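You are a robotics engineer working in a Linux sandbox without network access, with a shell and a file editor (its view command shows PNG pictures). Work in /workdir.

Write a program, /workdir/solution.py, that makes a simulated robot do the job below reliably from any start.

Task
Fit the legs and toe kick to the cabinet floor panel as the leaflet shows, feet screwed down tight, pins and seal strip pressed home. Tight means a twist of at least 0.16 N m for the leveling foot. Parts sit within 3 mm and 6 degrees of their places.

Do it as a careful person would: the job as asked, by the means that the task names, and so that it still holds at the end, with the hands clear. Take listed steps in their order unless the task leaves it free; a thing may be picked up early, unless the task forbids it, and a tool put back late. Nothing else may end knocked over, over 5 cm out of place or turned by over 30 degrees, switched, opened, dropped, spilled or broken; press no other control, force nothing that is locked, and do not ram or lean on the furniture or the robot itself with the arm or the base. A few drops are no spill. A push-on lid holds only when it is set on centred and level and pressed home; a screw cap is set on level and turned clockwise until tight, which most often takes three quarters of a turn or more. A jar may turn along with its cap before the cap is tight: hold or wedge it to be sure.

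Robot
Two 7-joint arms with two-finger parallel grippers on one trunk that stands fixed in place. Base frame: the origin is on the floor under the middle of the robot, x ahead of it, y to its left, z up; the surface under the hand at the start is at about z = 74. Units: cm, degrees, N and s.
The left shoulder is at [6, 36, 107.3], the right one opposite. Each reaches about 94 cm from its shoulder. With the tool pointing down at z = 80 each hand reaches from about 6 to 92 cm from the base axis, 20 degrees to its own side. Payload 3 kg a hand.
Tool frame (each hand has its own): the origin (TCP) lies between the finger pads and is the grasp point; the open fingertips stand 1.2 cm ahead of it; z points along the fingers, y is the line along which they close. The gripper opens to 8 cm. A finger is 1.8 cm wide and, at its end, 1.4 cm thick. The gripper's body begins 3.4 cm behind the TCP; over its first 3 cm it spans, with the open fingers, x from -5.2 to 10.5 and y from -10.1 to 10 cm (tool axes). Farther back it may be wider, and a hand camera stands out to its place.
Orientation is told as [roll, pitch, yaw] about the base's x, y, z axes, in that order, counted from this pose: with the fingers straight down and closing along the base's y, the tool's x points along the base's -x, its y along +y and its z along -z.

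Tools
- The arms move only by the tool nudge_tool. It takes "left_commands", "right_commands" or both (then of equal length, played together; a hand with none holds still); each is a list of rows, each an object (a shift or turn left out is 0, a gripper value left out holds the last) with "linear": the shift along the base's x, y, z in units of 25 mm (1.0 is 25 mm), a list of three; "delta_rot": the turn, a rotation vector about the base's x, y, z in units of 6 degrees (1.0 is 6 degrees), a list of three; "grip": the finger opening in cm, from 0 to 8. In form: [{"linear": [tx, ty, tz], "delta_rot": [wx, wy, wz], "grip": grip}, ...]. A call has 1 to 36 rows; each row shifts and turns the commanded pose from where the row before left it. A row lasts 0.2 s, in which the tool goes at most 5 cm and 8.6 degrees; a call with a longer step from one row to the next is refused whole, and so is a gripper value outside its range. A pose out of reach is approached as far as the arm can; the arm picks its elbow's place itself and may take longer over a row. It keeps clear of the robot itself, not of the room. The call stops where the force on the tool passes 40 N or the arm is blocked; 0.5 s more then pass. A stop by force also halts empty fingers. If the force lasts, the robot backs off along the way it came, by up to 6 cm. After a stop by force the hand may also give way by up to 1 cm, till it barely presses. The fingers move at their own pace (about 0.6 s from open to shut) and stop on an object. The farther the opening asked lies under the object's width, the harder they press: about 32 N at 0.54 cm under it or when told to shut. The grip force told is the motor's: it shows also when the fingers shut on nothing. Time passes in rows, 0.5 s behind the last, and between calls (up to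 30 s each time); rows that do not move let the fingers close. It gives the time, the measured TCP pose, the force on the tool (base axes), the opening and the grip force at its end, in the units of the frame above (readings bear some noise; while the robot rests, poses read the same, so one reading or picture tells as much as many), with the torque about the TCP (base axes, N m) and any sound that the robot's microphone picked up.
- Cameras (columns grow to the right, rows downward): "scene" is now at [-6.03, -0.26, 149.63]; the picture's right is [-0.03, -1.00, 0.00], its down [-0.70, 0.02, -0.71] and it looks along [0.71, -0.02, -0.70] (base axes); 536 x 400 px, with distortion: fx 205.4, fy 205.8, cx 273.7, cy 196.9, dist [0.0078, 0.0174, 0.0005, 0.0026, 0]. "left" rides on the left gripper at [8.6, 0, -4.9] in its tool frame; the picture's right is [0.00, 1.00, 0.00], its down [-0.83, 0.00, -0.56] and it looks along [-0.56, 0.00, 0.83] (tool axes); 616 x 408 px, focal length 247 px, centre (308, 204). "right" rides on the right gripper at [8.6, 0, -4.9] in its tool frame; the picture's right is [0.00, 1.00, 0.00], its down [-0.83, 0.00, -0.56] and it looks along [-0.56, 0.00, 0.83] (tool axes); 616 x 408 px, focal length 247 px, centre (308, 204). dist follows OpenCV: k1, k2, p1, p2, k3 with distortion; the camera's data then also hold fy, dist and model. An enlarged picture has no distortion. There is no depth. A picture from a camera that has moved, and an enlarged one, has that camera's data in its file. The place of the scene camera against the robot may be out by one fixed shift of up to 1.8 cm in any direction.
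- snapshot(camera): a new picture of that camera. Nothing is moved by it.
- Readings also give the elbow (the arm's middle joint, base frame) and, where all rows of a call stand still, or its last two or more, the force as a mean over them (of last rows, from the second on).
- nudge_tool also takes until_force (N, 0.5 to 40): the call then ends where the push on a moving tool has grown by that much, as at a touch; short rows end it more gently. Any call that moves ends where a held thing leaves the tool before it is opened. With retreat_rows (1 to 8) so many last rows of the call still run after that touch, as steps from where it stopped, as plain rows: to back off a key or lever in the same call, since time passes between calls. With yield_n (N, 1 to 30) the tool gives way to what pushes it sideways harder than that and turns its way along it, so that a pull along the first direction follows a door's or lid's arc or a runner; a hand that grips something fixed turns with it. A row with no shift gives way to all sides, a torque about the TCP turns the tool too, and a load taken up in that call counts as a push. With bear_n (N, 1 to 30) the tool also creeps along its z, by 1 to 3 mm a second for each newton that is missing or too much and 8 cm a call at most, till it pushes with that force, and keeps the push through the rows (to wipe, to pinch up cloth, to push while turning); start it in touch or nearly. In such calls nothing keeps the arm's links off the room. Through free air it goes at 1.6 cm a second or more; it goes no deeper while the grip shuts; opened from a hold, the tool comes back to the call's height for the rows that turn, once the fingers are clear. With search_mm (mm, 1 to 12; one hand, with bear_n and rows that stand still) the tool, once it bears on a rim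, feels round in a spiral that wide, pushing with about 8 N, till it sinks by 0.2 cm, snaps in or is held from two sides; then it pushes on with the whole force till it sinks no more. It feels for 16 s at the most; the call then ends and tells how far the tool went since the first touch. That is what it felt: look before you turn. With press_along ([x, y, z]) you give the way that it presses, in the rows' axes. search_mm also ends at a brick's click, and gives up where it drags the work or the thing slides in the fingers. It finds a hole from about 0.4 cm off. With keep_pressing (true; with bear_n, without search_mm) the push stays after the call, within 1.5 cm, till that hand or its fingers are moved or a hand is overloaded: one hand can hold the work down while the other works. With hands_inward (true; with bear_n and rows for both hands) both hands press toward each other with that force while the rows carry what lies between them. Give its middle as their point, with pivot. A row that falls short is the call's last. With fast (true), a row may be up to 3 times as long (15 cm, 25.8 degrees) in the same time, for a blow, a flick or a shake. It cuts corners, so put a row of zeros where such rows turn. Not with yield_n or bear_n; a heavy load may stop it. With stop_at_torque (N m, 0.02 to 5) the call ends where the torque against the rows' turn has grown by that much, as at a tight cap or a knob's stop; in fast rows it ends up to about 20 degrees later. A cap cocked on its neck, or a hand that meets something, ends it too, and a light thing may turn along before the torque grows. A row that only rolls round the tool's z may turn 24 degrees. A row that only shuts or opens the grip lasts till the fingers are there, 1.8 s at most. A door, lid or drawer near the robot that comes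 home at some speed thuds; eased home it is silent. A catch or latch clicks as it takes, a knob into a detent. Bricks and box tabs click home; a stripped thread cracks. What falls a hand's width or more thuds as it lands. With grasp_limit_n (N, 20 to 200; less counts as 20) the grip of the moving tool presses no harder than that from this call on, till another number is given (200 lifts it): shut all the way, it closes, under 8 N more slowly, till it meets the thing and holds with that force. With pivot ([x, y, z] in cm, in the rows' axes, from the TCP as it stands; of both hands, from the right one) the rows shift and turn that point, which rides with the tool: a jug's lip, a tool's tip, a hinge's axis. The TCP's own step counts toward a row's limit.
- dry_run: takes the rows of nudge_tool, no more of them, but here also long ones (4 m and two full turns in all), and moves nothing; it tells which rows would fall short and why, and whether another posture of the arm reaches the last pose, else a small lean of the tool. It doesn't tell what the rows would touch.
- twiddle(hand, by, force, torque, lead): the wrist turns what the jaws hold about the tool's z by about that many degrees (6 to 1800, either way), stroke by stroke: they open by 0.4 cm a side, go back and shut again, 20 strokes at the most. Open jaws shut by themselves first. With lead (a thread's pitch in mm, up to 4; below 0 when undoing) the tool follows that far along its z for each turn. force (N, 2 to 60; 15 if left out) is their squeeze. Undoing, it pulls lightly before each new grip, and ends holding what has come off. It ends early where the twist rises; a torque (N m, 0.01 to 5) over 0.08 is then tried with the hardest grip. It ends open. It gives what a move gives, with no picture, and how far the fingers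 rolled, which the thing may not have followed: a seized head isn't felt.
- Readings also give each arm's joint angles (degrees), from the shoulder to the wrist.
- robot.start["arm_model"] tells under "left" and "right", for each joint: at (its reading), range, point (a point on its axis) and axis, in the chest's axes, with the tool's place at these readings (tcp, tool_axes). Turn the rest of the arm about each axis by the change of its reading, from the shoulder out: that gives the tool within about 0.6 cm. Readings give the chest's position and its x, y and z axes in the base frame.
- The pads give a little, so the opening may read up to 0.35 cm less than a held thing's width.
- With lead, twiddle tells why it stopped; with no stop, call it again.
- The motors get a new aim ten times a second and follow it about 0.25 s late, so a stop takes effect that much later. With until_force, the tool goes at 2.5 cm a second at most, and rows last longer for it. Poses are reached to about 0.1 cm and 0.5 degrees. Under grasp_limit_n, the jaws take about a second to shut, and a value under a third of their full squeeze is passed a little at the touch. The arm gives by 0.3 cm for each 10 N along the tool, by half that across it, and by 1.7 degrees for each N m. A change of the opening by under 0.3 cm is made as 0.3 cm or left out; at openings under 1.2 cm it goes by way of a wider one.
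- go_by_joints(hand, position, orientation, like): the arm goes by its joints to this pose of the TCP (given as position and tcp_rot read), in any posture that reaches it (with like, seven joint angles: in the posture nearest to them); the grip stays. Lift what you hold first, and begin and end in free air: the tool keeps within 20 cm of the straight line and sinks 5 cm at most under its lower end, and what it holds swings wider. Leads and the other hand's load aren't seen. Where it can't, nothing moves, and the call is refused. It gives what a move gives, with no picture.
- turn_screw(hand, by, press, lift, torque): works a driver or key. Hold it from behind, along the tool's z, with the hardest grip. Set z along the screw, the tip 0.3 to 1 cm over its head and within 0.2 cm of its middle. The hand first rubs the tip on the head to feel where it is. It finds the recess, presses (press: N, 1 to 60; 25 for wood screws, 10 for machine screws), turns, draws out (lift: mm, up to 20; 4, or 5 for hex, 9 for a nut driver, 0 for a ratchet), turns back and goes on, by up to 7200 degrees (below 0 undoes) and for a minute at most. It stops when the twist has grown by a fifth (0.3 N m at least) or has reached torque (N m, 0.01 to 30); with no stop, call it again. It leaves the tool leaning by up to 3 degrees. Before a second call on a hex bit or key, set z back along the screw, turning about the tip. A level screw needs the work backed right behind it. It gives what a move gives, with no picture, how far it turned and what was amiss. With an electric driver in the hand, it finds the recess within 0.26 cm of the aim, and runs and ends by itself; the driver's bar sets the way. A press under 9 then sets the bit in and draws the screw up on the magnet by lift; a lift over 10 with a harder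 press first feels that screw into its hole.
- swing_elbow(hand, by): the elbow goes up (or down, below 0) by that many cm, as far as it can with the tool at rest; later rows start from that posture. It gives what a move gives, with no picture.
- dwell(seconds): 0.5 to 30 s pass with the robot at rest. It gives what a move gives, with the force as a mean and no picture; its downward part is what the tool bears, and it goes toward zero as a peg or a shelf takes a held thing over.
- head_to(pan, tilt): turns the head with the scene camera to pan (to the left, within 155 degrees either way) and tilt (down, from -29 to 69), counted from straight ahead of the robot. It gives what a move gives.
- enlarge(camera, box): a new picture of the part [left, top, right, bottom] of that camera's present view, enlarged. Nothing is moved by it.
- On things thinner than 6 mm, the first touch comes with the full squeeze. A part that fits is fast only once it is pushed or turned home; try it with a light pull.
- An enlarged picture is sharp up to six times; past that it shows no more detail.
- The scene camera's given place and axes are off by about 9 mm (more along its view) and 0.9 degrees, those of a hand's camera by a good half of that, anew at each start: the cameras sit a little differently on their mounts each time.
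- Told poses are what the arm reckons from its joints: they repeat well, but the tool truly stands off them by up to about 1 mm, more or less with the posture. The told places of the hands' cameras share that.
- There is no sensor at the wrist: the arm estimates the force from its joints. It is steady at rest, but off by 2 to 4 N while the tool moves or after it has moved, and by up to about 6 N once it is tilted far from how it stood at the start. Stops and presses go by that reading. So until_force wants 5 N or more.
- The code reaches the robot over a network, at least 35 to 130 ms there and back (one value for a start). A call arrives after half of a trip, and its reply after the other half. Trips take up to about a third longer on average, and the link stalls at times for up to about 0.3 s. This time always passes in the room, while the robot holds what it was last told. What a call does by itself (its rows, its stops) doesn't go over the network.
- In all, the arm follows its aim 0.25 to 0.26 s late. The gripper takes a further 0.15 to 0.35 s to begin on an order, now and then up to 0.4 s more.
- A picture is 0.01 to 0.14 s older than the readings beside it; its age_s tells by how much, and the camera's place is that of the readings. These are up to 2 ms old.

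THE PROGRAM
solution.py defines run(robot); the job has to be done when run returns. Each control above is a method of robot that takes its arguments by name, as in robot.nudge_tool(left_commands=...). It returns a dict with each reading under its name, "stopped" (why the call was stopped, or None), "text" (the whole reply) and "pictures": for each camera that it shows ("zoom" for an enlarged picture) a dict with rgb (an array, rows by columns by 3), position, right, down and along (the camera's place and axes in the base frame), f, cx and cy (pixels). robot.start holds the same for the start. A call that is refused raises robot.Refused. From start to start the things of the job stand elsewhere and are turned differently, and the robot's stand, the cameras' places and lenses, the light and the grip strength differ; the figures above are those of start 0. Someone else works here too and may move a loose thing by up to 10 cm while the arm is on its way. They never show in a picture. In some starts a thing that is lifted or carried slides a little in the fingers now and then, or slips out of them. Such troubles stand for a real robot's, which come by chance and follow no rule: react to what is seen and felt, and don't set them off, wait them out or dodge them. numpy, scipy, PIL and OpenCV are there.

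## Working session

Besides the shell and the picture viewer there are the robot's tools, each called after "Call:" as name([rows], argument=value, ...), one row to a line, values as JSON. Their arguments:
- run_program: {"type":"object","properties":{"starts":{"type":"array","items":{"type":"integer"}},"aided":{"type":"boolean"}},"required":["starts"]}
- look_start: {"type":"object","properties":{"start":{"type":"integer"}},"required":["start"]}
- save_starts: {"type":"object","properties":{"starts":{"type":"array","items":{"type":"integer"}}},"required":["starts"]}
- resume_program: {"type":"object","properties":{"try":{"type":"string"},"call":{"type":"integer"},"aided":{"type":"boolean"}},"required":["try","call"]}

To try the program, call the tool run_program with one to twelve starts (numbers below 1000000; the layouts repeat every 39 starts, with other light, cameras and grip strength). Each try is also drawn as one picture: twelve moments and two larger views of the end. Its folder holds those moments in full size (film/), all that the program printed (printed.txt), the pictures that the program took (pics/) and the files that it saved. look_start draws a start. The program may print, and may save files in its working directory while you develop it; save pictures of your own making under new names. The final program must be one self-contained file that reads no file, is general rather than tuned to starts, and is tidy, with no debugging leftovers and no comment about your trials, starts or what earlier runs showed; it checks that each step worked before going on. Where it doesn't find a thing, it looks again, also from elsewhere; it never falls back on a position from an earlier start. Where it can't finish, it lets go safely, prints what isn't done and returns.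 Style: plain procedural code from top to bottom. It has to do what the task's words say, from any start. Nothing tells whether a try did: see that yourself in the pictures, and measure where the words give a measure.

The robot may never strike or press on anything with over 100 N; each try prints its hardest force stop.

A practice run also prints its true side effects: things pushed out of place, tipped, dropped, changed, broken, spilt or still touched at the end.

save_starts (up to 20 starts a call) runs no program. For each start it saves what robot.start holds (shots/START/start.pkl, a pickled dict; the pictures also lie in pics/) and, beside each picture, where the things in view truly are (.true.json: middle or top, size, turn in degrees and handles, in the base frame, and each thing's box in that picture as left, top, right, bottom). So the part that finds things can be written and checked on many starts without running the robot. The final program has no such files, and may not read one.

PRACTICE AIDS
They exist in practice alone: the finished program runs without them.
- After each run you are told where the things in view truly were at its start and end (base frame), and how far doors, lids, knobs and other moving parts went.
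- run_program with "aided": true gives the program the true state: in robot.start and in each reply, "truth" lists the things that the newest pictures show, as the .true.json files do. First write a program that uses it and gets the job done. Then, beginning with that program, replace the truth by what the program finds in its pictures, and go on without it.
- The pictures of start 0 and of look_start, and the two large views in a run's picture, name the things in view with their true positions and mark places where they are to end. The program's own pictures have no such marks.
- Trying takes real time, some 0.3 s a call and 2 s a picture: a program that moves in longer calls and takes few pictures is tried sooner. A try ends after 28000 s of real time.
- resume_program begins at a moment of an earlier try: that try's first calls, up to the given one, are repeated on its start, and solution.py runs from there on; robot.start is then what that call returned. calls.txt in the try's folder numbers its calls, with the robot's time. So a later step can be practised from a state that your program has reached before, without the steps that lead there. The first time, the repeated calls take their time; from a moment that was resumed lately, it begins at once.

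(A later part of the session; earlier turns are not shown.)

Call:
run_program(starts=[195,196,197,198,199,200,201,202,203,204])

```text
start 195: the program ran to its end; ended at 2035 s after 727 calls; force stops 0; side effects: leg socket2 on the floor; leg pin1 is still touched; picture: runs/026_start195/film.png
truly, at the start (base frame, cm): cabinet floor panel middle [69.0, -1.8, 74.9], turned -91.0 degrees; leg socket middle [57.3, 36.9, 77.1], turned -89.0 degrees; cabinet leg middle [86.1, 39.8, 77.6], turned -75.0 degrees; leg socket middle [57.5, 25.4, 77.1], turned -89.0 degrees; cabinet leg middle [80.3, 35.9, 77.6], turned -95.0 degrees; leg socket middle [65.3, 37.0, 77.1], turned -89.0 degrees; cabinet leg middle [84.1, 29.0, 77.6], turned -58.0 degrees; leg socket middle [65.5, 25.5, 77.1], turned -89.0 degrees; cabinet leg middle [81.8, 18.0, 77.6], turned -57.0 degrees; toe kick clip middle [76.3, -32.8, 75.7], turned -88.0 degrees; toe kick clip middle [86.4, -40.0, 75.7], turned -77.0 degrees; toe kick board middle [72.7, -22.1, 78.7], turned 0.0 degrees; locking pin middle [72.3, 39.3, 76.3], turned -89.0 degrees; leveling foot middle [59.0, -36.2, 76.3], turned -90.0 degrees; locking pin middle [72.3, 33.8, 76.3], turned -89.0 degrees; leveling foot middle [59.0, -44.4, 76.3], turned -90.0 degrees
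truly, at the end (base frame, cm): cabinet floor panel middle [58.4, 2.6, 76.3], turned -123.0 degrees; leg socket middle [45.0, -0.8, 77.5], turned 57.0 degrees; cabinet leg middle [86.1, 39.8, 77.6], turned -75.0 degrees; leg socket middle [55.9, 16.0, 78.7], turned -123.0 degrees; cabinet leg middle [80.3, 35.9, 77.6], turned -95.0 degrees; leg socket middle [45.8, 6.5, 1.5], turned 137.0 degrees; cabinet leg middle [84.1, 29.0, 77.6], turned -58.0 degrees; leg socket middle [88.2, -1.7, 75.7], turned -107.0 degrees; cabinet leg middle [81.8, 18.0, 77.6], turned -57.0 degrees; toe kick clip middle [76.3, -32.8, 75.7], turned -88.0 degrees; toe kick clip middle [86.4, -40.0, 75.7], turned -77.0 degrees; toe kick board middle [72.7, -22.1, 78.7], turned 0.0 degrees; leveling foot middle [59.0, -36.2, 76.3], turned -90.0 degrees; locking pin middle [-3.0, -11.9, 14.7], turned -101.0 degrees; leveling foot middle [59.0, -44.4, 76.3], turned -90.0 degrees; locking pin middle [46.3, 1.3, 77.4], turned 164.0 degrees
the socket does not sit in its place
the socket did not go into its place
the socket did not go into its place
the socket does not sit in its place
the socket did not go into its place
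the socket does not sit in its place
the socket did not go into its place
the pin does not sit in its place
the pin lies where no hand can get at it
the pin is not where it was
the pin is not where it was
the pin stands beside its socket's tab
the pin is not where it was
the pin is not where it was
the pin is not where it was
the panel was not found again
the pin slipped out of the fingers
Not done: far left pin, far right pin, far right leg, far left leg, near right leg, near left leg, far left clip, far right clip, far left foot, far right foot, near left foot, near right foot, board, seal.

start 196: the program ran to its end; ended at 1259 s after 415 calls; force stops 0; side effects: none; picture: runs/026_start196/film.png
truly, at the start (base frame, cm): cabinet floor panel middle [76.4, 0.3, 74.9], turned -90.0 degrees; leg socket middle [59.5, 34.4, 77.1], turned -90.0 degrees; cabinet leg middle [92.2, 40.6, 77.6], turned -110.0 degrees; leg socket middle [59.4, 22.9, 77.1], turned -90.0 degrees; cabinet leg middle [81.8, 35.8, 77.6], turned -69.0 degrees; leg socket middle [67.5, 34.4, 77.1], turned -90.0 degrees; cabinet leg middle [89.9, 29.9, 77.6], turned -77.0 degrees; leg socket middle [67.4, 22.9, 77.1], turned -90.0 degrees; cabinet leg middle [82.1, 21.4, 77.6], turned -53.0 degrees; toe kick clip middle [87.6, -34.8, 75.7], turned -71.0 degrees; toe kick clip middle [84.9, -43.9, 75.7], turned -83.0 degrees; toe kick board middle [70.3, -22.3, 78.7], turned 3.0 degrees; locking pin middle [74.5, 36.5, 76.3], turned -90.0 degrees; leveling foot middle [58.0, -35.3, 76.3], turned -86.0 degrees; locking pin middle [74.4, 31.0, 76.3], turned -90.0 degrees; leveling foot middle [58.5, -43.5, 76.3], turned -86.0 degrees
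truly, at the end (base frame, cm): cabinet floor panel middle [62.2, 0.0, 74.9], turned -91.0 degrees; leg socket middle [52.6, -9.9, 76.3], turned 88.0 degrees; cabinet leg middle [52.9, 11.3, 79.9], turned 176.0 degrees; leg socket middle [52.9, 10.2, 76.3], turned -92.0 degrees; cabinet leg middle [69.9, 11.2, 79.9], turned -92.0 degrees; leg socket middle [69.6, -10.1, 76.3], turned 88.0 degrees; cabinet leg middle [52.6, -11.1, 79.9], turned -94.0 degrees; leg socket middle [69.9, 10.0, 76.3], turned -92.0 degrees; cabinet leg middle [69.6, -11.3, 79.9], turned -94.0 degrees; toe kick clip middle [70.3, -11.3, 79.7], turned -91.0 degrees; toe kick clip middle [70.6, 11.2, 79.7], turned -91.0 degrees; toe kick board middle [73.7, -0.1, 79.9], turned -91.0 degrees; locking pin middle [69.7, -7.7, 76.0], turned -134.0 degrees; leveling foot middle [69.9, 11.2, 83.2], turned -109.0 degrees; locking pin middle [69.8, 7.5, 76.0], turned -167.0 degrees; leveling foot middle [69.6, -11.3, 83.2], turned 117.0 degrees
Done.

start 197: the program ran to its end; ended at 1268 s after 430 calls; force stops 0; side effects: none; picture: runs/026_start197/film.png
truly, at the start (base frame, cm): cabinet floor panel middle [70.1, 1.2, 74.9], turned -85.0 degrees; leg socket middle [61.2, 38.0, 77.1], turned -93.0 degrees; cabinet leg middle [88.1, 43.0, 77.6], turned -91.0 degrees; leg socket middle [60.6, 26.5, 77.1], turned -93.0 degrees; cabinet leg middle [91.1, 34.2, 77.6], turned -69.0 degrees; leg socket middle [69.2, 37.6, 77.1], turned -93.0 degrees; cabinet leg middle [93.8, 25.0, 77.6], turned -90.0 degrees; leg socket middle [68.6, 26.1, 77.1], turned -93.0 degrees; cabinet leg middle [84.4, 21.6, 77.6], turned -69.0 degrees; toe kick clip middle [76.8, -34.3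, 75.7], turned -58.0 degrees; toe kick clip middle [86.3, -37.3, 75.7], turned -118.0 degrees; toe kick board middle [71.9, -20.7, 78.7], turned -4.0 degrees; locking pin middle [76.3, 39.4, 76.3], turned -93.0 degrees; leveling foot middle [59.1, -33.7, 76.3], turned -99.0 degrees; locking pin middle [76.0, 33.9, 76.3], turned -93.0 degrees; leveling foot middle [57.7, -41.8, 76.3], turned -99.0 degrees
truly, at the end (base frame, cm): cabinet floor panel middle [62.4, -0.2, 74.9], turned -90.0 degrees; leg socket middle [52.9, -10.2, 76.3], turned 88.0 degrees; cabinet leg middle [70.0, 11.0, 79.9], turned -92.0 degrees; leg socket middle [53.0, 9.9, 76.3], turned -92.0 degrees; cabinet leg middle [53.0, 11.0, 79.9], turned -93.0 degrees; leg socket middle [69.9, -10.3, 76.3], turned 89.0 degrees; cabinet leg middle [52.8, -11.4, 79.9], turned -93.0 degrees; leg socket middle [70.0, 9.8, 76.3], turned -91.0 degrees; cabinet leg middle [69.9, -11.4, 79.9], turned -92.0 degrees; toe kick clip middle [70.8, 11.0, 79.7], turned -90.0 degrees; toe kick clip middle [70.6, -11.4, 79.7], turned -90.0 degrees; toe kick board middle [73.9, -0.3, 79.9], turned -90.0 degrees; locking pin middle [69.9, -7.8, 76.0], turned -138.0 degrees; leveling foot middle [70.0, 11.0, 83.2], turned -129.0 degrees; locking pin middle [70.0, 7.4, 76.0], turned -124.0 degrees; leveling foot middle [69.9, -11.4, 83.2], turned -163.0 degrees
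Done.

start 198: the program ran to its end; ended at 1303 s after 439 calls; force stops 0; side effects: none; picture: runs/026_start198/film.png
truly, at the start (base frame, cm): cabinet floor panel middle [71.2, -0.7, 74.9], turned -90.0 degrees; leg socket middle [57.9, 34.7, 77.1], turned -78.0 degrees; cabinet leg middle [89.1, 33.0, 77.6], turned -81.0 degrees; leg socket middle [60.4, 23.5, 77.1], turned -78.0 degrees; cabinet leg middle [82.5, 35.1, 77.6], turned -77.0 degrees; leg socket middle [65.7, 36.4, 77.1], turned -78.0 degrees; cabinet leg middle [82.4, 27.0, 77.6], turned -94.0 degrees; leg socket middle [68.2, 25.2, 77.1], turned -78.0 degrees; cabinet leg middle [83.9, 21.6, 77.6], turned -96.0 degrees; toe kick clip middle [86.8, -36.3, 75.7], turned -109.0 degrees; toe kick clip middle [78.7, -38.7, 75.7], turned -112.0 degrees; toe kick board middle [70.6, -22.7, 78.7], turned 1.0 degrees; locking pin middle [72.1, 40.0, 76.3], turned -78.0 degrees; leveling foot middle [59.3, -35.0, 76.3], turned -90.0 degrees; locking pin middle [73.3, 34.7, 76.3], turned -78.0 degrees; leveling foot middle [59.3, -43.2, 76.3], turned -90.0 degrees
truly, at the end (base frame, cm): cabinet floor panel middle [62.3, 0.2, 74.9], turned -89.0 degrees; leg socket middle [53.0, -10.0, 76.3], turned 90.0 degrees; cabinet leg middle [52.6, 11.2, 79.9], turned -92.0 degrees; leg socket middle [52.6, 10.1, 76.3], turned -90.0 degrees; cabinet leg middle [53.0, -11.1, 79.9], turned -92.0 degrees; leg socket middle [70.0, -9.6, 76.3], turned 90.0 degrees; cabinet leg middle [69.6, 11.6, 79.9], turned -91.0 degrees; leg socket middle [69.6, 10.5, 76.3], turned -89.0 degrees; cabinet leg middle [70.0, -10.8, 79.9], turned -91.0 degrees; toe kick clip middle [70.7, -10.8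, 79.7], turned -89.0 degrees; toe kick clip middle [70.3, 11.7, 79.7], turned -89.0 degrees; toe kick board middle [73.7, 0.7, 79.9], turned -89.0 degrees; locking pin middle [70.0, -7.2, 76.1], turned -122.0 degrees; leveling foot middle [69.6, 11.6, 83.2], turned -106.0 degrees; locking pin middle [69.7, 8.0, 76.0], turned -122.0 degrees; leveling foot middle [70.0, -10.8, 83.2], turned 169.0 degrees
the pin slipped out of the fingers
the foot slipped out of the fingers
Done.

start 199: the program ran to its end; ended at 1265 s after 412 calls; force stops 0; side effects: none; picture: runs/026_start199/film.png
truly, at the start (base frame, cm): cabinet floor panel middle [72.8, 0.5, 74.9], turned -89.0 degrees; leg socket middle [59.7, 37.4, 77.1], turned -96.0 degrees; cabinet leg middle [89.3, 29.4, 77.6], turned -98.0 degrees; leg socket middle [58.5, 26.0, 77.1], turned -96.0 degrees; cabinet leg middle [82.1, 33.1, 77.6], turned -65.0 degrees; leg socket middle [67.7, 36.5, 77.1], turned -96.0 degrees; cabinet leg middle [93.5, 23.4, 77.6], turned -50.0 degrees; leg socket middle [66.4, 25.1, 77.1], turned -96.0 degrees; cabinet leg middle [82.7, 26.1, 77.6], turned -88.0 degrees; toe kick clip middle [79.4, -34.3, 75.7], turned -115.0 degrees; toe kick clip middle [77.7, -43.2, 75.7], turned -87.0 degrees; toe kick board middle [68.8, -22.7, 78.7], turned 1.0 degrees; locking pin middle [74.9, 37.9, 76.3], turned -96.0 degrees; leveling foot middle [58.4, -35.7, 76.3], turned -85.0 degrees; locking pin middle [74.3, 32.4, 76.3], turned -96.0 degrees; leveling foot middle [59.2, -43.9, 76.3], turned -85.0 degrees
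truly, at the end (base frame, cm): cabinet floor panel middle [62.3, -0.1, 74.9], turned -90.0 degrees; leg socket middle [52.8, -10.2, 76.3], turned 89.0 degrees; cabinet leg middle [52.8, -11.4, 79.9], turned 177.0 degrees; leg socket middle [52.8, 9.9, 76.3], turned -91.0 degrees; cabinet leg middle [69.7, 11.1, 79.9], turned -91.0 degrees; leg socket middle [69.8, -10.2, 76.3], turned 89.0 degrees; cabinet leg middle [52.8, 11.0, 79.9], turned -3.0 degrees; leg socket middle [69.7, 9.9, 76.3], turned -90.0 degrees; cabinet leg middle [69.8, -11.3, 79.9], turned -91.0 degrees; toe kick clip middle [70.5, 11.1, 79.7], turned -90.0 degrees; toe kick clip middle [70.5, -11.3, 79.7], turned -90.0 degrees; toe kick board middle [73.7, -0.1, 79.9], turned -90.0 degrees; locking pin middle [69.8, -7.7, 76.0], turned -137.0 degrees; leveling foot middle [69.7, 11.1, 83.2], turned -155.0 degrees; locking pin middle [69.8, 7.5, 76.0], turned -158.0 degrees; leveling foot middle [69.8, -11.3, 83.2], turned 123.0 degrees
Done.

start 200: the program ran to its end; ended at 1290 s after 426 calls; force stops 0; side effects: none; picture: runs/026_start200/film.png
truly, at the start (base frame, cm): cabinet floor panel middle [71.5, -0.8, 74.9], turned -91.0 degrees; leg socket middle [58.5, 39.8, 77.1], turned -89.0 degrees; cabinet leg middle [92.2, 40.9, 77.6], turned -85.0 degrees; leg socket middle [58.7, 28.3, 77.1], turned -89.0 degrees; cabinet leg middle [88.3, 34.7, 77.6], turned -56.0 degrees; leg socket middle [66.5, 39.9, 77.1], turned -89.0 degrees; cabinet leg middle [93.5, 24.3, 77.6], turned -54.0 degrees; leg socket middle [66.7, 28.4, 77.1], turned -89.0 degrees; cabinet leg middle [82.9, 25.0, 77.6], turned -85.0 degrees; toe kick clip middle [77.2, -35.5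, 75.7], turned -70.0 degrees; toe kick clip middle [85.9, -44.6, 75.7], turned -91.0 degrees; toe kick board middle [73.9, -22.0, 78.7], turned -5.0 degrees; locking pin middle [73.4, 42.2, 76.3], turned -89.0 degrees; leveling foot middle [59.0, -35.1, 76.3], turned -85.0 degrees; locking pin middle [73.5, 36.7, 76.3], turned -89.0 degrees; leveling foot middle [59.8, -43.2, 76.3], turned -85.0 degrees
truly, at the end (base frame, cm): cabinet floor panel middle [62.4, -0.1, 74.9], turned -89.0 degrees; leg socket middle [53.0, -10.3, 76.3], turned 89.0 degrees; cabinet leg middle [52.9, 11.0, 79.9], turned -93.0 degrees; leg socket middle [52.8, 9.8, 76.3], turned -91.0 degrees; cabinet leg middle [69.8, 11.1, 79.9], turned -92.0 degrees; leg socket middle [70.0, -10.1, 76.3], turned 89.0 degrees; cabinet leg middle [53.0, -11.4, 79.9], turned -93.0 degrees; leg socket middle [69.8, 10.0, 76.3], turned -90.0 degrees; cabinet leg middle [70.0, -11.3, 79.9], turned -93.0 degrees; toe kick clip middle [70.5, 11.1, 79.7], turned -90.0 degrees; toe kick clip middle [70.7, -11.3, 79.7], turned -90.0 degrees; toe kick board middle [73.8, 0.0, 79.9], turned -90.0 degrees; locking pin middle [70.0, -7.7, 76.0], turned -134.0 degrees; leveling foot middle [69.8, 11.1, 83.2], turned -109.0 degrees; locking pin middle [69.9, 7.5, 76.0], turned -119.0 degrees; leveling foot middle [70.0, -11.3, 83.2], turned -141.0 degrees
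Done.

start 201: the program ran to its end; ended at 1296 s after 427 calls; force stops 0; side effects: none; picture: runs/026_start201/film.png
truly, at the start (base frame, cm): cabinet floor panel middle [72.7, 1.3, 74.9], turned -86.0 degrees; leg socket middle [61.1, 36.3, 77.1], turned -85.0 degrees; cabinet leg middle [93.1, 32.9, 77.6], turned -60.0 degrees; leg socket middle [62.1, 24.8, 77.1], turned -85.0 degrees; cabinet leg middle [91.8, 25.6, 77.6], turned -110.0 degrees; leg socket middle [69.1, 36.9, 77.1], turned -85.0 degrees; cabinet leg middle [83.3, 31.7, 77.6], turned -92.0 degrees; leg socket middle [70.1, 25.5, 77.1], turned -85.0 degrees; cabinet leg middle [84.1, 22.2, 77.6], turned -77.0 degrees; toe kick clip middle [90.0, -34.6, 75.7], turned -84.0 degrees; toe kick clip middle [77.2, -41.3, 75.7], turned -81.0 degrees; toe kick board middle [74.4, -22.1, 78.7], turned -3.0 degrees; locking pin middle [75.9, 39.7, 76.3], turned -85.0 degrees; leveling foot middle [58.0, -35.1, 76.3], turned -96.0 degrees; locking pin middle [76.4, 34.2, 76.3], turned -85.0 degrees; leveling foot middle [57.1, -43.3, 76.3], turned -96.0 degrees
truly, at the end (base frame, cm): cabinet floor panel middle [62.4, 0.2, 74.9], turned -89.0 degrees; leg socket middle [53.2, -10.1, 76.3], turned 90.0 degrees; cabinet leg middle [52.8, 11.2, 79.9], turned -92.0 degrees; leg socket middle [52.7, 10.0, 76.3], turned -90.0 degrees; cabinet leg middle [53.2, -11.2, 79.9], turned 178.0 degrees; leg socket middle [70.2, -9.7, 76.3], turned 90.0 degrees; cabinet leg middle [69.7, 11.6, 79.9], turned -91.0 degrees; leg socket middle [69.7, 10.4, 76.3], turned -90.0 degrees; cabinet leg middle [70.1, -10.8, 79.9], turned -92.0 degrees; toe kick clip middle [70.8, -10.8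, 79.7], turned -89.0 degrees; toe kick clip middle [70.4, 11.6, 79.7], turned -89.0 degrees; toe kick board middle [73.8, 0.6, 79.9], turned -89.0 degrees; locking pin middle [70.1, -7.2, 76.0], turned -128.0 degrees; leveling foot middle [69.7, 11.6, 83.2], turned -174.0 degrees; locking pin middle [69.8, 8.0, 76.0], turned -128.0 degrees; leveling foot middle [70.1, -10.8, 83.2], turned 104.0 degrees
Done.

start 202: the program ran to its end; ended at 1264 s after 419 calls; force stops 0; side effects: none; picture: runs/026_start202/film.png
truly, at the start (base frame, cm): cabinet floor panel middle [72.7, -0.3, 74.9], turned -96.0 degrees; leg socket middle [58.0, 35.3, 77.1], turned -86.0 degrees; cabinet leg middle [82.0, 39.3, 77.6], turned -86.0 degrees; leg socket middle [58.8, 23.8, 77.1], turned -86.0 degrees; cabinet leg middle [91.8, 27.5, 77.6], turned -103.0 degrees; leg socket middle [66.0, 35.9, 77.1], turned -86.0 degrees; cabinet leg middle [84.1, 31.5, 77.6], turned -59.0 degrees; leg socket middle [66.8, 24.4, 77.1], turned -86.0 degrees; cabinet leg middle [86.5, 24.4, 77.6], turned -85.0 degrees; toe kick clip middle [79.4, -33.1, 75.7], turned -89.0 degrees; toe kick clip middle [90.7, -38.7, 75.7], turned -93.0 degrees; toe kick board middle [71.4, -21.8, 78.7], turned 3.0 degrees; locking pin middle [72.8, 38.5, 76.3], turned -86.0 degrees; leveling foot middle [62.4, -33.8, 76.3], turned -94.0 degrees; locking pin middle [73.2, 33.0, 76.3], turned -86.0 degrees; leveling foot middle [61.9, -42.0, 76.3], turned -94.0 degrees
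truly, at the end (base frame, cm): cabinet floor panel middle [62.3, 0.1, 74.9], turned -90.0 degrees; leg socket middle [52.9, -10.0, 76.3], turned 89.0 degrees; cabinet leg middle [69.8, 11.3, 79.9], turned -93.0 degrees; leg socket middle [52.8, 10.1, 76.3], turned -91.0 degrees; cabinet leg middle [52.8, 11.2, 79.9], turned -93.0 degrees; leg socket middle [69.9, -10.0, 76.3], turned 90.0 degrees; cabinet leg middle [70.0, -11.2, 79.9], turned -90.0 degrees; leg socket middle [69.8, 10.1, 76.3], turned -91.0 degrees; cabinet leg middle [52.8, -11.2, 79.9], turned -93.0 degrees; toe kick clip middle [70.6, 11.3, 79.7], turned -90.0 degrees; toe kick clip middle [70.7, -11.2, 79.7], turned -90.0 degrees; toe kick board middle [73.9, 0.1, 79.9], turned -90.0 degrees; locking pin middle [69.9, -7.5, 76.0], turned -133.0 degrees; leveling foot middle [69.8, 11.3, 83.2], turned -115.0 degrees; locking pin middle [69.8, 7.7, 76.0], turned -163.0 degrees; leveling foot middle [70.0, -11.2, 83.2], turned 117.0 degrees
Done.

start 203: the program ran to its end; ended at 1245 s after 411 calls; force stops 0; side effects: none; picture: runs/026_start203/film.png
truly, at the start (base frame, cm): cabinet floor panel middle [69.6, 1.6, 74.9], turned -94.0 degrees; leg socket middle [57.8, 37.9, 77.1], turned -88.0 degrees; cabinet leg middle [91.0, 38.0, 77.6], turned -88.0 degrees; leg socket middle [58.3, 26.4, 77.1], turned -88.0 degrees; cabinet leg middle [79.8, 34.5, 77.6], turned -60.0 degrees; leg socket middle [65.8, 38.3, 77.1], turned -88.0 degrees; cabinet leg middle [80.2, 28.1, 77.6], turned -98.0 degrees; leg socket middle [66.2, 26.8, 77.1], turned -88.0 degrees; cabinet leg middle [80.4, 21.6, 77.6], turned -79.0 degrees; toe kick clip middle [87.7, -33.6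, 75.7], turned -74.0 degrees; toe kick clip middle [75.2, -34.7, 75.7], turned -89.0 degrees; toe kick board middle [72.1, -20.9, 78.7], turned 3.0 degrees; locking pin middle [72.7, 40.7, 76.3], turned -88.0 degrees; leveling foot middle [57.0, -35.9, 76.3], turned -87.0 degrees; locking pin middle [72.9, 35.2, 76.3], turned -88.0 degrees; leveling foot middle [57.4, -44.1, 76.3], turned -87.0 degrees
truly, at the end (base frame, cm): cabinet floor panel middle [62.4, 0.0, 74.9], turned -90.0 degrees; leg socket middle [52.9, -10.1, 76.3], turned 89.0 degrees; cabinet leg middle [52.9, 11.2, 79.9], turned -93.0 degrees; leg socket middle [52.8, 10.0, 76.3], turned -91.0 degrees; cabinet leg middle [52.9, -11.2, 79.9], turned -93.0 degrees; leg socket middle [69.9, -10.0, 76.3], turned 89.0 degrees; cabinet leg middle [69.8, 11.2, 79.9], turned -92.0 degrees; leg socket middle [69.8, 10.1, 76.3], turned -90.0 degrees; cabinet leg middle [69.9, -11.1, 79.9], turned -91.0 degrees; toe kick clip middle [70.5, -11.1, 79.7], turned -90.0 degrees; toe kick clip middle [70.4, 11.2, 79.7], turned -90.0 degrees; toe kick board middle [73.6, 0.0, 79.9], turned -90.0 degrees; locking pin middle [69.9, -7.6, 76.0], turned -133.0 degrees; leveling foot middle [69.8, 11.2, 83.2], turned -91.0 degrees; locking pin middle [69.8, 7.6, 76.0], turned -147.0 degrees; leveling foot middle [69.9, -11.1, 83.2], turned -122.0 degrees
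Done.

start 204: the program ran to its end; ended at 1260 s after 413 calls; force stops 0; side effects: none; picture: runs/026_start204/film.png
truly, at the start (base frame, cm): cabinet floor panel middle [75.6, -0.8, 74.9], turned -87.0 degrees; leg socket middle [58.4, 36.6, 77.1], turned -94.0 degrees; cabinet leg middle [92.3, 36.5, 77.6], turned -124.0 degrees; leg socket middle [57.6, 25.1, 77.1], turned -94.0 degrees; cabinet leg middle [89.4, 30.6, 77.6], turned -112.0 degrees; leg socket middle [66.4, 36.0, 77.1], turned -94.0 degrees; cabinet leg middle [81.3, 30.6, 77.6], turned -103.0 degrees; leg socket middle [65.6, 24.6, 77.1], turned -94.0 degrees; cabinet leg middle [82.4, 23.3, 77.6], turned -86.0 degrees; toe kick clip middle [80.8, -35.6, 75.7], turned -89.0 degrees; toe kick clip middle [84.4, -43.6, 75.7], turned -103.0 degrees; toe kick board middle [71.2, -22.0, 78.7], turned -2.0 degrees; locking pin middle [73.5, 37.7, 76.3], turned -94.0 degrees; leveling foot middle [60.0, -35.9, 76.3], turned -90.0 degrees; locking pin middle [73.1, 32.2, 76.3], turned -94.0 degrees; leveling foot middle [59.9, -44.1, 76.3], turned -90.0 degrees
truly, at the end (base frame, cm): cabinet floor panel middle [62.4, -0.1, 74.9], turned -90.0 degrees; leg socket middle [52.9, -10.2, 76.3], turned 89.0 degrees; cabinet leg middle [52.9, 11.0, 79.9], turned 178.0 degrees; leg socket middle [52.8, 9.9, 76.3], turned -91.0 degrees; cabinet leg middle [52.9, -11.4, 79.9], turned 177.0 degrees; leg socket middle [70.0, -10.1, 76.3], turned 90.0 degrees; cabinet leg middle [69.9, 11.1, 79.9], turned -92.0 degrees; leg socket middle [69.8, 10.0, 76.3], turned -91.0 degrees; cabinet leg middle [70.0, -11.3, 79.9], turned -91.0 degrees; toe kick clip middle [70.6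, 11.1, 79.7], turned -90.0 degrees; toe kick clip middle [70.7, -11.2, 79.7], turned -90.0 degrees; toe kick board middle [73.8, 0.1, 79.9], turned -90.0 degrees; locking pin middle [69.9, -7.7, 76.0], turned -124.0 degrees; leveling foot middle [69.9, 11.1, 83.2], turned 80.0 degrees; locking pin middle [69.8, 7.5, 76.0], turned -124.0 degrees; leveling foot middle [70.0, -11.3, 83.2], turned 122.0 degrees
Done.
```

```bash
cd /workdir; grep -v "^\[[0-9 ]*\]     " runs/026_start195/log.txt | cut -c1-190 | head -90
```

```text
[3 4] panel first 0.703
[5 8] panel view 45 0 0.73 [34.2 28.4  0.3 97.8 -0.5 53.9 79.7]
[7 11] panel view 0 -18 0.73 [ 34.8  13.1  -1.1 131.5 -26.2  22.2  57. ]
[9 15] panel view -70 0 0.74 [ 11.9  23.1  12.7 108.4  -6.6  49.2 -42.1]
[11 18] panel view -95 30 0.69 [ 31.2  44.3   9.   71.1 -31.2  84.1 -47.6]
[13 22] panel view -160 28 0.73 [ 17.5  23.6  15.9 110.3 -48.5  38.7 -92.2]
[15 24] panel view -160 0 0.81 [   5.7   43.6   25.4   77.7  -19.2   63.  -126.3]
[15 24] calibration right [-0.238 -0.545  0.446 -0.206 -0.467  0.345 69.079 -1.935 75.573 -0.763] [0.025 0.04  0.059 0.047 0.018 0.022 0.039]
[23 39] discover foot [ 58.91 -44.42  76.58] yaw 1.1 lean 0.4 0.7 25
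[23 39] discover foot [ 67.38 -44.46  76.59] yaw 2.4 lean 0.1 0.689 24
[23 39] discover foot [ 67.42 -36.28  76.58] yaw -1.4 lean 0.3 0.678 23
[23 39] discover foot [ 58.95 -36.23  76.57] yaw 0.7 lean 0.4 0.659 22
[23 39] discover clip [ 75.55 -32.92  74.01] yaw 2.0 lean 0.3 0.692 20
[23 39] discover clip [ 85.62 -40.28  74.01] yaw 13.0 lean 0.1 0.637 13
[23 39] discover seal [ 72.43 -26.99  74.02] yaw 89.5 lean 1.3 0.713 60
[23 39] discover board [ 72.7  -21.82  74.6 ] yaw 89.8 lean 0.3 0.678 60
[23 39] greyness 89.832 7.4585576
[23 39] greyness -90.168 0
[26 71] panel first 0.706
[28 76] panel view 45 0 0.7 [28.5 31.7  9.5 93.1 -6.  55.7 85. ]
[30 79] panel view 0 -18 0.76 [ 29.1  16.6   8.3 126.3 -31.5  25.8  63.8]
[32 83] panel view -70 0 0.74 [  6.   26.9  23.1 104.2 -13.1  51.8 -34.9]
[34 85] panel view -95 30 0.71 [ 30.1  51.   16.8  59.8 -36.1  91.4 -45.6]
[36 89] panel view -160 28 0.71 [ 11.7  28.3  27.1 104.4 -53.2  45.2 -89. ]
[38 92] panel view -160 0 0.81 [   4.    49.2   34.2   71.5  -27.5   67.3 -120.7]
[38 92] calibration left [-0.053 -0.059  0.269  0.422 -0.189 -0.189 69.148 -1.836 75.738 -0.648] [0.035 0.066 0.039 0.046 0.029 0.029 0.021]
[46 107] discover socket [57.34 37.93 76.62] yaw -89.1 lean 0.3 0.732 60
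[46 107] discover socket [65.34 38.05 76.64] yaw -89.3 lean 0.2 0.731 47
[46 107] discover socket [65.5  26.59 76.63] yaw -89.2 lean 0.1 0.729 34
[46 107] discover socket [57.49 26.46 76.64] yaw -89.2 lean 0.1 0.729 20
[46 107] discover pin [72.46 28.16 76.59] yaw -0.1 lean 0.0 0.714 5
[46 107] discover pin [72.37 33.65 76.65] yaw 1.4 lean 0.0 0.712 3
[46 107] discover pin [72.51 22.7  76.63] yaw 0.7 lean 0.1 0.691 2
[46 107] discover pin [72.31 39.14 76.62] yaw 2.4 lean 0.2 0.677 1
[46 107] discover leg [81.8  17.96 74.  ] yaw 32.5 lean 0.7 0.609 24
[46 107] discover leg [84.07 28.89 74.02] yaw 29.9 lean 0.4 0.58 18
[46 107] discover leg [80.31 35.79 74.05] yaw -4.1 lean 0.4 0.573 12
[46 107] discover leg [86.03 39.63 74.09] yaw 11.3 lean 0.4 0.586 6
[46 107] leaflet [('[90.98  1.28 74.25] yaw -3.8 lean 89.5', np.float64(0.62)), ('[91.6   0.86 73.67] yaw -1.9 lean 90.9', np.float64(0.62))]
[46 107] CHECKPOINT socket0_0 call 46
[46 107] choose socket left cost 0.038 [  57.5   26.5   78.6 -104.2    0.    -0.     0. ] [  59.5    9.4   77.8 -105.8    0.    -0.     0. ] open 5.55 at [0. 0. 2.]
[48 135] refit socket by [-0.066  0.039  0.023] [ 0.2 -0.1  0.1] score 0.722
[54 144] held socket by [ 0.047 -0.041  0.015] [ 0.2  0.2 -0. ] score 0.725
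[54 144] refit work by [-0.016  0.007  0.002] [-0.  -0.   0.1] score 0.791
[57 148] lowered [0.094 0.065 0.005] [0.3 0.1 0.1]
[60 151] refit work by [ 0.036 -0.068 -0.032] [ 0.  0. -0.] score 0.684
[60 151] in place socket 0 [-0.04  0.02  0.07] yaw 0.0 lean 0.2 score 0.714 None
[60 151] CHECKPOINT socket1_0 call 60
[60 151] choose socket left cost 0.476 [57.3 37.9 78.6 75.9  0.  -0.   0. ] [  59.3  -13.1   77.8 -105.7    0.    -0.     0. ] open 5.55 at [0. 0. 2.]
[62 159] refit socket by [-0.025  0.036 -0.021] [-0.3 -0.  -0.1] score 0.692
[68 172] held socket by [ 0.004 -0.028  0.001] [ 0.1 -0.1  0.1] score 0.626
[68 172] refit work by [-0.098  0.12   0.07 ] [ 0. -0. -0.] score 0.795
[71 176] lowered [ 0.097 -0.026 -0.012] [-0.4 -0.   0.2]
[74 179] refit work by [ 0.082 -0.068 -0.08 ] [ 0. -0.  0.] score 0.676
[74 179] in place socket 1 [ 0.   -0.   -0.01] yaw 0.2 lean 0.2 score 0.718 None
[74 179] CHECKPOINT socket2_0 call 74
[76 184] refit work by [ 0.028 -0.049  0.011] [ 0. -0. -0.] score 0.671
[79 192] refit work by [0.01  0.025 0.012] [ 0.   0.  -0.1] score 0.62
[86 208] refit work by [0.068 0.05  0.006] [ 0.  -0.   0.3] score 0.686
[86 208] choose socket left cost 0.042 [ 65.5  26.6  78.6 -29.2   0.   -0.    0. ] [ 69.9  11.3  77.8 -29.7   0.   -0.    0. ] open 5.55 at [0. 0. 2.]
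[88 211] refit socket by [-0.105 -0.042  0.037] [0.2 0.1 0.4] score 0.691
[94 220] held socket by [ 0.029 -0.045  0.064] [0.2 0.  0.6] score 0.647
[94 220] refit work by [ 0.084  0.021 -0.084] [ 0.  -0.   0.1] score 0.787
[97 225] lowered [-0.025 -0.011  0.077] [0.1 0.  0.3]
[100 228] refit work by [ 0.063 -0.026  0.001] [ 0.  -0.  -0.2] score 0.676
[100 228] in place socket 2 [-0.03 -0.07  0.1 ] yaw 0.9 lean 0.1 score 0.715 None
[100 228] CHECKPOINT socket3_0 call 100
[100 228] choose socket left cost 0.761 [65.3 38.  78.6 60.7  0.  -0.   0. ] [  70.2  -11.1   77.7 -119.7    0.    -0.     0. ] open 5.55 at [0. 0. 2.]
[102 234] refit socket by [-0.045  0.008 -0.024] [-0.1  0.1  0.2] score 0.664
[108 245] held socket by [-0.023 -0.045  0.487] [ 0.2 -1.9 -1.6] score 0.66
[108 245] refit work by [-0.096  0.099  0.022] [ 0.  -0.   0.1] score 0.77
[111 249] lowered [0.045 0.017 0.02 ] [0.2 0.2 0.2]
[114 252] refit work by [0.029 0.005 0.023] [ 0.   0.  -0.1] score 0.722
[114 252] in place socket 3 [ 0.   -0.03  0.02] yaw 0.4 lean 0.1 score 0.733 None
[114 252] CHECKPOINT pin0_0 call 114
[114 252] choose pin left cost 0.566 [ 72.5  22.7  78.  -29.3   0.   -0.    0. ] [ 53.    7.7  78.1 -89.7   0.   -0.    0. ] open 2.9 at [0.  0.  1.4]
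[116 259] refit pin by [-0.028 -0.068 -0.018] [0.1 0.1 0.2] score 0.864
[122 267] held pin by [ 0.001 -0.053  0.062] [ 0.1  0.1 -0.5] score 0.811
[122 267] in place socket 0 [ 0.04 -0.1   0.07] yaw -0.4 lean 0.2 score 0.697 None
[122 267] refit work by [-0.072 -0.058  0.014] [ 0.  -0.   0.1] score 0.615
[122 267] in place socket 0 [-0.04  0.    0.05] yaw -0.5 lean 0.2 score 0.697 None
[125 275] spin 0.539 lowered [-0.045 -0.047  0.583]
[128 278] refit work by [-0.052 -0.022  0.015] [ 0.  -0.   0.1] score 0.619
[128 278] in place socket 0 [-0.04 -0.    0.07] yaw 0.2 lean 0.1 score 0.675 None
[132 288] pressed 24 0.095
[134 288] refit work by [-0.042 -0.109  0.057] [-0.  -0.  -0.5] score 0.508
[134 288] in place pin 0 [ 0.04  0.04 -0.07] yaw 29.9 lean 0.2 score 0.771 None
[134 288] CHECKPOINT pin1_0 call 134
[134 288] choose pin left cost 0.551 [72.5 28.2 78.  -0.1  0.  -0.   0. ] [ 52.9  -7.6  78.2 -75.    0.   -0.    0. ] open 2.9 at [0.  0.  1.4]
[136 293] refit pin by [-0.044 -0.019 -0.021] [0.  0.2 0.5] score 0.829
```

View /workdir/runs/026_start195/film.png

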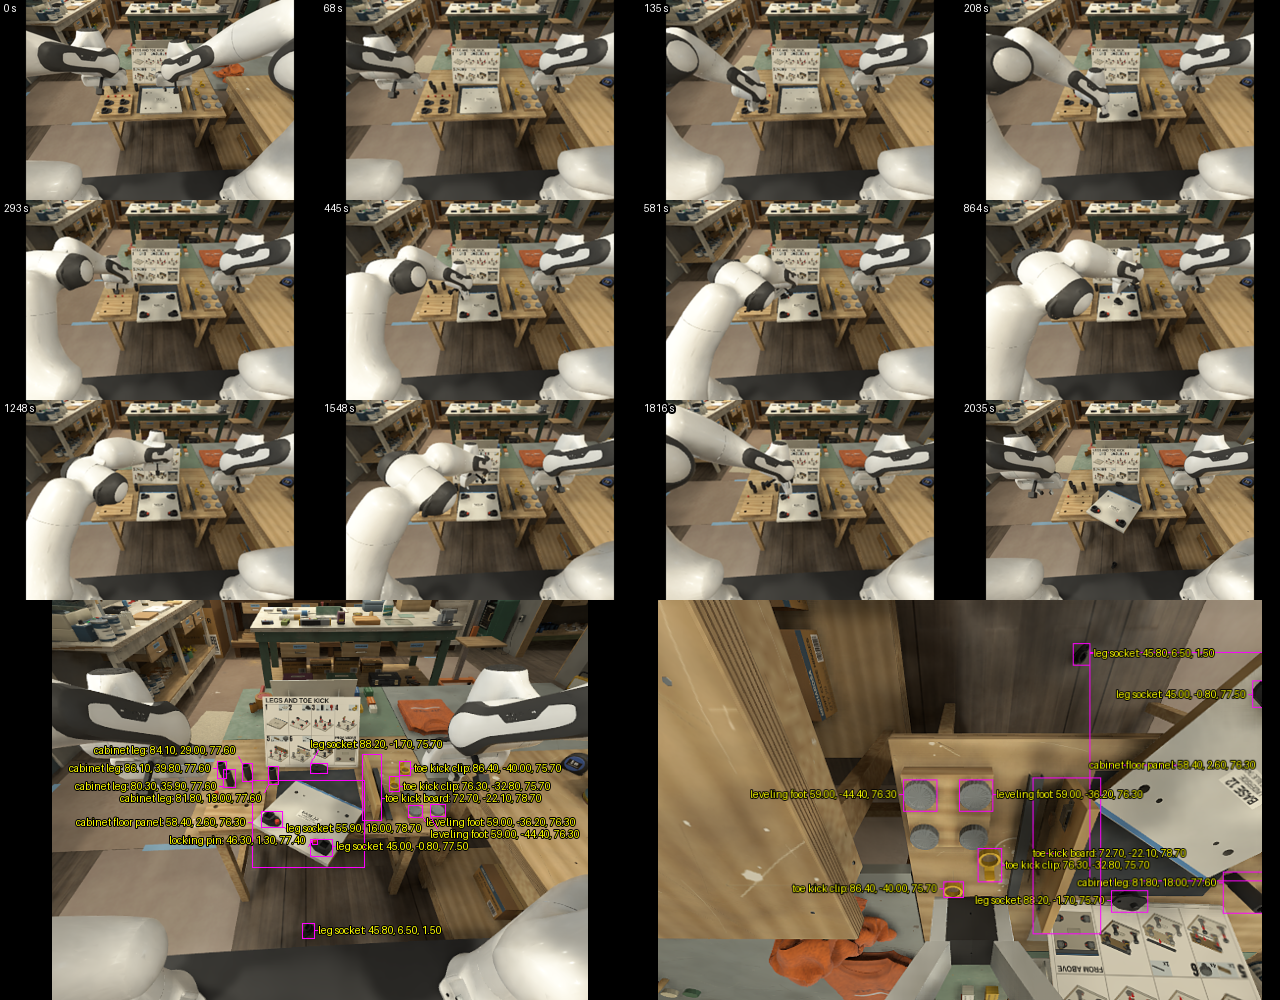

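```bash
cd /workdir; awk '/CHECKPOINT pin2_0/{p=1} p' runs/026_start195/log.txt | cut -c1-200 | head -75
```

```text
[156 326] CHECKPOINT pin2_0 call 156
[156 326] choose pin left cost 0.54 [ 72.4  33.7  78.  -13.6   0.   -0.    0. ] [ 70.    7.6  78.1 -89.7   0.   -0.    0. ] open 2.9 at [0.  0.  1.4]
[157 330]     . l 16  [72.32 33.67 82.45] [  0.2   0.  -13.6] F [-0.1 -0.7 -0.3] g 2.9 0.0 q [  0  39   2 100  -2  41 -10] 
[158 330]     view 46 left 247.0
[158 330] refit pin by [-0.052 -0.043 -0.02 ] [ 0.1  0.2 -0.2] score 0.847
[159 332]     . l 3 {'until_force': 12} [72.36 33.56 79.62] [  0.3  -0.1 -13.7] F [0.1 0.3 1.5] g 2.9 0.0 q [  0  42   2 100  -3  38 -10] 
[160 334]     . l 4 {'until_force': 10} [72.38 33.55 77.97] [  0.3   0.  -13.7] F [-0.1  0.   0.7] g 2.9 0.0 q [  0  44   2  99  -3  37 -10] 
[161 335]     . l 1  [72.38 33.58 77.97] [  0.3   0.  -13.7] F [-0.8  0.2  1.5] g 1.34 44.0 q [  0  44   2  99  -3  37 -10] 
[162 336]     . l 4  [72.35 33.59 80.46] [  0.3   0.  -13.7] F [-0.4 -1.   0.6] g 1.34 43.6 q [  0  41   2 100  -2  39 -10] 
[163 339]     . l 14  [70.04  7.51 81.31] [  0.2  -0.2 -89.2] F [-0.5 -0.3  1.6] g 1.34 44.0 q [  9  48  18  89 -18  46 -55] 
[164 339]     view 47 left 247.0
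[164 339] held pin by [-0.004 -0.038  0.056] [-0.1 -0.  -0.3] score 0.79
[164 339] in place socket 2 [ 0.02 -0.1  -0.15] yaw -145.0 lean 0.1 score 0.111 None
[164 339] refit work by [-0.023 -0.042 -0.104] [0.  0.  0.1] score 0.374
[164 339] in place socket 2 [ 0.02 -0.04 -0.05] yaw -39.9 lean 0.2 score 0.102 None
[165 344]     . l 1 {'until_force': 12} [70.08  7.67 80.28] [  0.2  -0.2 -89.1] F [ 0.4 -1.7  1.2] g 1.34 43.4 q [  9  48  18  89 -18  45 -55] 
[166 345]     . l 1 {'until_force': 10} [70.08  7.55 79.91] [  0.3  -0.2 -90. ] F [0.6 0.  1.6] g 1.34 44.2 q [  9  49  18  89 -19  45 -56] 
[167 346]     . l 8 {'until_force': 9} [69.99  7.58 79.  ] [  0.2  -0.1 -90. ] F [-0.2  0.4  0.4] g 1.34 44.1 q [  9  50  17  89 -19  44 -56] {'stopped': 'stopped in row 6 (left hand): FORCE'}
[167 346] spin -0.883 lowered [-0.058  0.025  1.35 ]
[168 347]     . l 2 {'until_force': 12} [70.01  7.48 79.19] [  0.3  -0.2 -90. ] F [ 0.  -1.   1.1] g 1.34 44.3 q [  9  50  17  89 -19  44 -55] 
[169 349]     . l 5 {'until_force': 9} [69.98  7.57 78.21] [  0.2  -0.2 -90. ] F [ 0.1 -1.   1. ] g 1.34 43.9 q [ 10  51  17  88 -19  43 -55] {'stopped': 'stopped in row 5 (left hand): FORCE'}
[169 349] poked [-0.012  0.015  0.56 ]
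[170 350]     . l 1  [70.08  7.58 78.2 ] [  0.2  -0.2 -90. ] F [-0.3 -1.1  1.1] g 2.25 0.1 q [ 10  51  17  88 -19  44 -55] 
[171 352]     . l 5  [70.07  7.6  82.76] [  0.2  -0.2 -90. ] F [0.  0.4 0.4] g 2.25 0.1 q [  8  46  18  90 -18  47 -56] 
[172 352]     view 48 left 247.0
[172 352] refit work by [0.006 0.004 0.061] [ 0. -0. -0.] score 0.439
[172 352] in place socket 2 [-0.12 -0.09  0.2 ] yaw -137.6 lean 0.1 score 0.106 None
[173 358]     . l 17  [66.17  9.41 89.5 ] [-0.1  0.3 10.2] F [ 0.1 -0.9  1.3] g 7.97 0.1 q [ 21  31   3 102  -2  47  35] 
[174 358]     view 49 left 247.0
[175 362]     . l 15  [69.39 11.44 90.1 ] [  0.    9.8 -70.3] F [ 1.5 -0.5  1.2] g 7.97 0.2 q [ 12  38  13  88 -17  62 -38] 
[176 362]     view 50 left 247.0
[176 362] refit work by [ 0.029  0.017 -0.002] [ 0.  -0.   0.1] score 0.431
[176 362] in place socket 2 [-0.05 -0.05 -0.01] yaw -138.2 lean 0.1 score 0.173 None
[176 362] TROUBLE the socket does not sit in its place
[177 367]     . l 1  [69.41 11.47 92.97] [  0.    9.8 -70.2] F [ 0.3  0.1 -0.2] g 7.97 0.0 q [ 12  36  13  88 -16  65 -39] 
[177 367] CHECKPOINT socket2_1 call 177
[178 370]     . l 13  [64.44 10.01 91.81] [-0.1  0.1  0. ] F [-0.1 -1.4  1.7] g 7.97 0.0 q [ 19  26   6 106  -3  48  26] 
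[179 370]     view 51 left 247.0
[180 373]     . l 14  [69.32 12.64 92.45] [  0.1  10.1 -75.1] F [0.3 0.2 1.3] g 7.97 0.0 q [ 11  35  13  90 -18  63 -43] 
[181 373]     view 52 left 247.0
[182 378]     . l 20  [66.39  5.82 91.77] [ 0.  -0.2 49.9] F [ 0.2 -0.8  1.3] g 7.97 0.1 q [29 32 -3 97  2 51 75] 
[183 378]     view 53 left 247.0
[183 378] refit work by [0.039 0.034 0.026] [ 0.  0. -0.] score 0.533
[183 378] stage one [('[65.62 11.   77.07] yaw 54.7 lean 31.7', 0.77), ('[65.59 10.99 76.73] yaw 55.7 lean 7.2', 0.35)]
[183 378] search socket 17 [('[65.62 11.   77.07] yaw 54.7 lean 31.7', 0.77), ('[65.67 10.99 76.54] yaw 57.1 lean 8.8', 0.37), ('[65.99 11.59 75.8 ] yaw 45.6 lean 15.8', 0.3), ('[65.84 12.33 78.27] ya
[183 378] found again socket [65.62 11.   77.07] yaw 54.7 lean 31.7 0.772 None
[183 378] choose socket left cost 2.155 [ 64.9  12.   79.1  79.9 -26.  -18.2   0. ] [ 70.   11.3  78.1 -67.5   0.   -0.    0. ] open 5.55 at [0.   0.   2.35]
[184 378] dry every row is in reach
[185 412]     . l 15  [65.   12.03 83.65] [-23.6  22.1  75.4] F [-1.7 -0.7  1.4] g 5.57 0.1 q [  3  33  23 119  57   7  44] 
[186 412]     view 54 left 247.0
[186 412] refit socket by [ 0.013 -0.054  0.097] [-0.   0.  -0.2] score 0.748
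[187 414]     . l 3 {'until_force': 12} [64.94 12.01 80.72] [-23.6  22.1  75.4] F [-2.2 -1.3  0.4] g 5.57 0.0 q [  0  38  26 117  59   4  40] 
[188 415]     . l 4 {'until_force': 10} [64.98 11.92 79.14] [-23.6  22.   75.4] F [-2.8 -0.7 -0.1] g 5.57 0.0 q [ -1  41  27 116  59   2  38] 
[189 417]     . l 1  [64.98 11.93 79.14] [-23.6  22.   75.4] F [-2.8 -0.7  0.1] g 4.07 43.4 q [ -1  41  27 116  59   2  38] 
[190 418]     . l 4  [64.88 11.94 81.61] [-23.6  22.   75.3] F [-2.6  0.5 -0.8] g 4.07 43.9 q [  1  36  25 118  58   5  41] 
[191 424]     . l 27  [69.97 11.22 80.97] [ -0.2   0.1 -67. ] F [-0.7  0.2  1.2] g 4.07 44.0 q [ 11  45  11  94 -12  43 -39] 
[192 424]     view 55 left 247.0
[192 424] held socket by [-0.019 -0.061  0.028] [-1.1 -0.4 -0.7] score 0.677
[192 424] refit work by [-0.048 -0.076 -0.039] [ 0. -0.  0.] score 0.649
[193 426]     . l 2 {'until_force': 12} [70.11 11.31 80.19] [ -1.    0.1 -68.1] F [-0.9  0.1  5.7] g 4.07 44.3 q [ 11  46  12  92 -11  44 -41] 
[194 427]     . l 2 {'until_force': 10} [70.06 11.34 79.4 ] [ -1.1   0.  -68.1] F [-1.8  3.   7.3] g 4.07 43.8 q [ 11  47  12  92 -11  43 -41] 
[195 428]     . l 6 {'until_force': 9} [69.99 11.32 79.22] [ -1.1   0.2 -68.1] F [ 0.1 -0.1  1.6] g 4.07 44.0 q [ 11  47  12  92 -12  43 -41] {'stopped': 'stopped in row 4 (left hand): FORCE'}
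[195 428] lowered [-0.012  0.082  1.163] [-0.2 -0.2 -0.2]
[196 445]     . l 5 {'bear_n': 10, 'search_mm': 4, 'press_along': [0, 0, -1]} [70.01 11.4  79.09] [ -1.2   0.  -67.6] F [-3.5 -3.5  8.7] g 4.07 44.2 q [ 11  47  12  92 -12  43 -40] {'the left tool wen
[196 445] searched [0.008 0.162 1.033]
[197 446]     . l 3  [70.02 11.61 80.56] [ -0.9   0.5 -68.1] F [0.7 1.  1. ] g 4.07 44.1 q [ 10  45  12  93 -12  44 -41] 
[198 447]     . l 1  [70.01 11.22 80.97] [ -0.9   0.4 -68.1] F [ 0.4 -0.3  1.2] g 4.07 43.8 q [ 11  45  12  93 -12  45 -40] 
[199 447]     view 56 left 247.0
[199 447] held socket by [0.315 0.007 0.106] [  1.1 -31.8   0.6] score 0.614
[199 447] refit work by [ 0.01  -0.009 -0.02 ] [ 0.  -0.  -0.1] score 0.685
[200 450]     . l 5 {'until_force': 12} [70.32 10.94 80.08] [ -0.2  32.3 -67.5] F [1.4 1.2 8.2] g 4.07 44.4 q [ 26  64   2  57 -22  86 -34] 
[201 450]     . l 2 {'until_force': 10} [70.18 11.04 79.41] [ -0.2  32.3 -67.4] F [ 2.9  4.8 11. ] g 4.06 43.1 q [ 26  64   2  57 -22  85 -33] 
[202 452]     . l 7 {'until_force': 9} [70.04 10.95 79.09] [ -0.4  32.5 -67.6] F [2.3 1.6 3.8] g 4.07 43.9 q [ 26  64   2  57 -22  85 -33] {'stopped': 'stopped in row 5 (left hand): FORCE'}
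[202 452] lowered [-0.101  0.031  1.131] [0.1 0.5 0.3]
[203 469]     . l 5 {'bear_n': 10, 'search_mm': 4, 'press_along': [0, 0, -1]} [69.76 11.26 78.89] [  0.1  32.1 -66.7] F [ 5.  -1.7  8.7] g 4.07 44.2 q [ 26  63   2  60 -22  83 -32] {'the left tool wen
```

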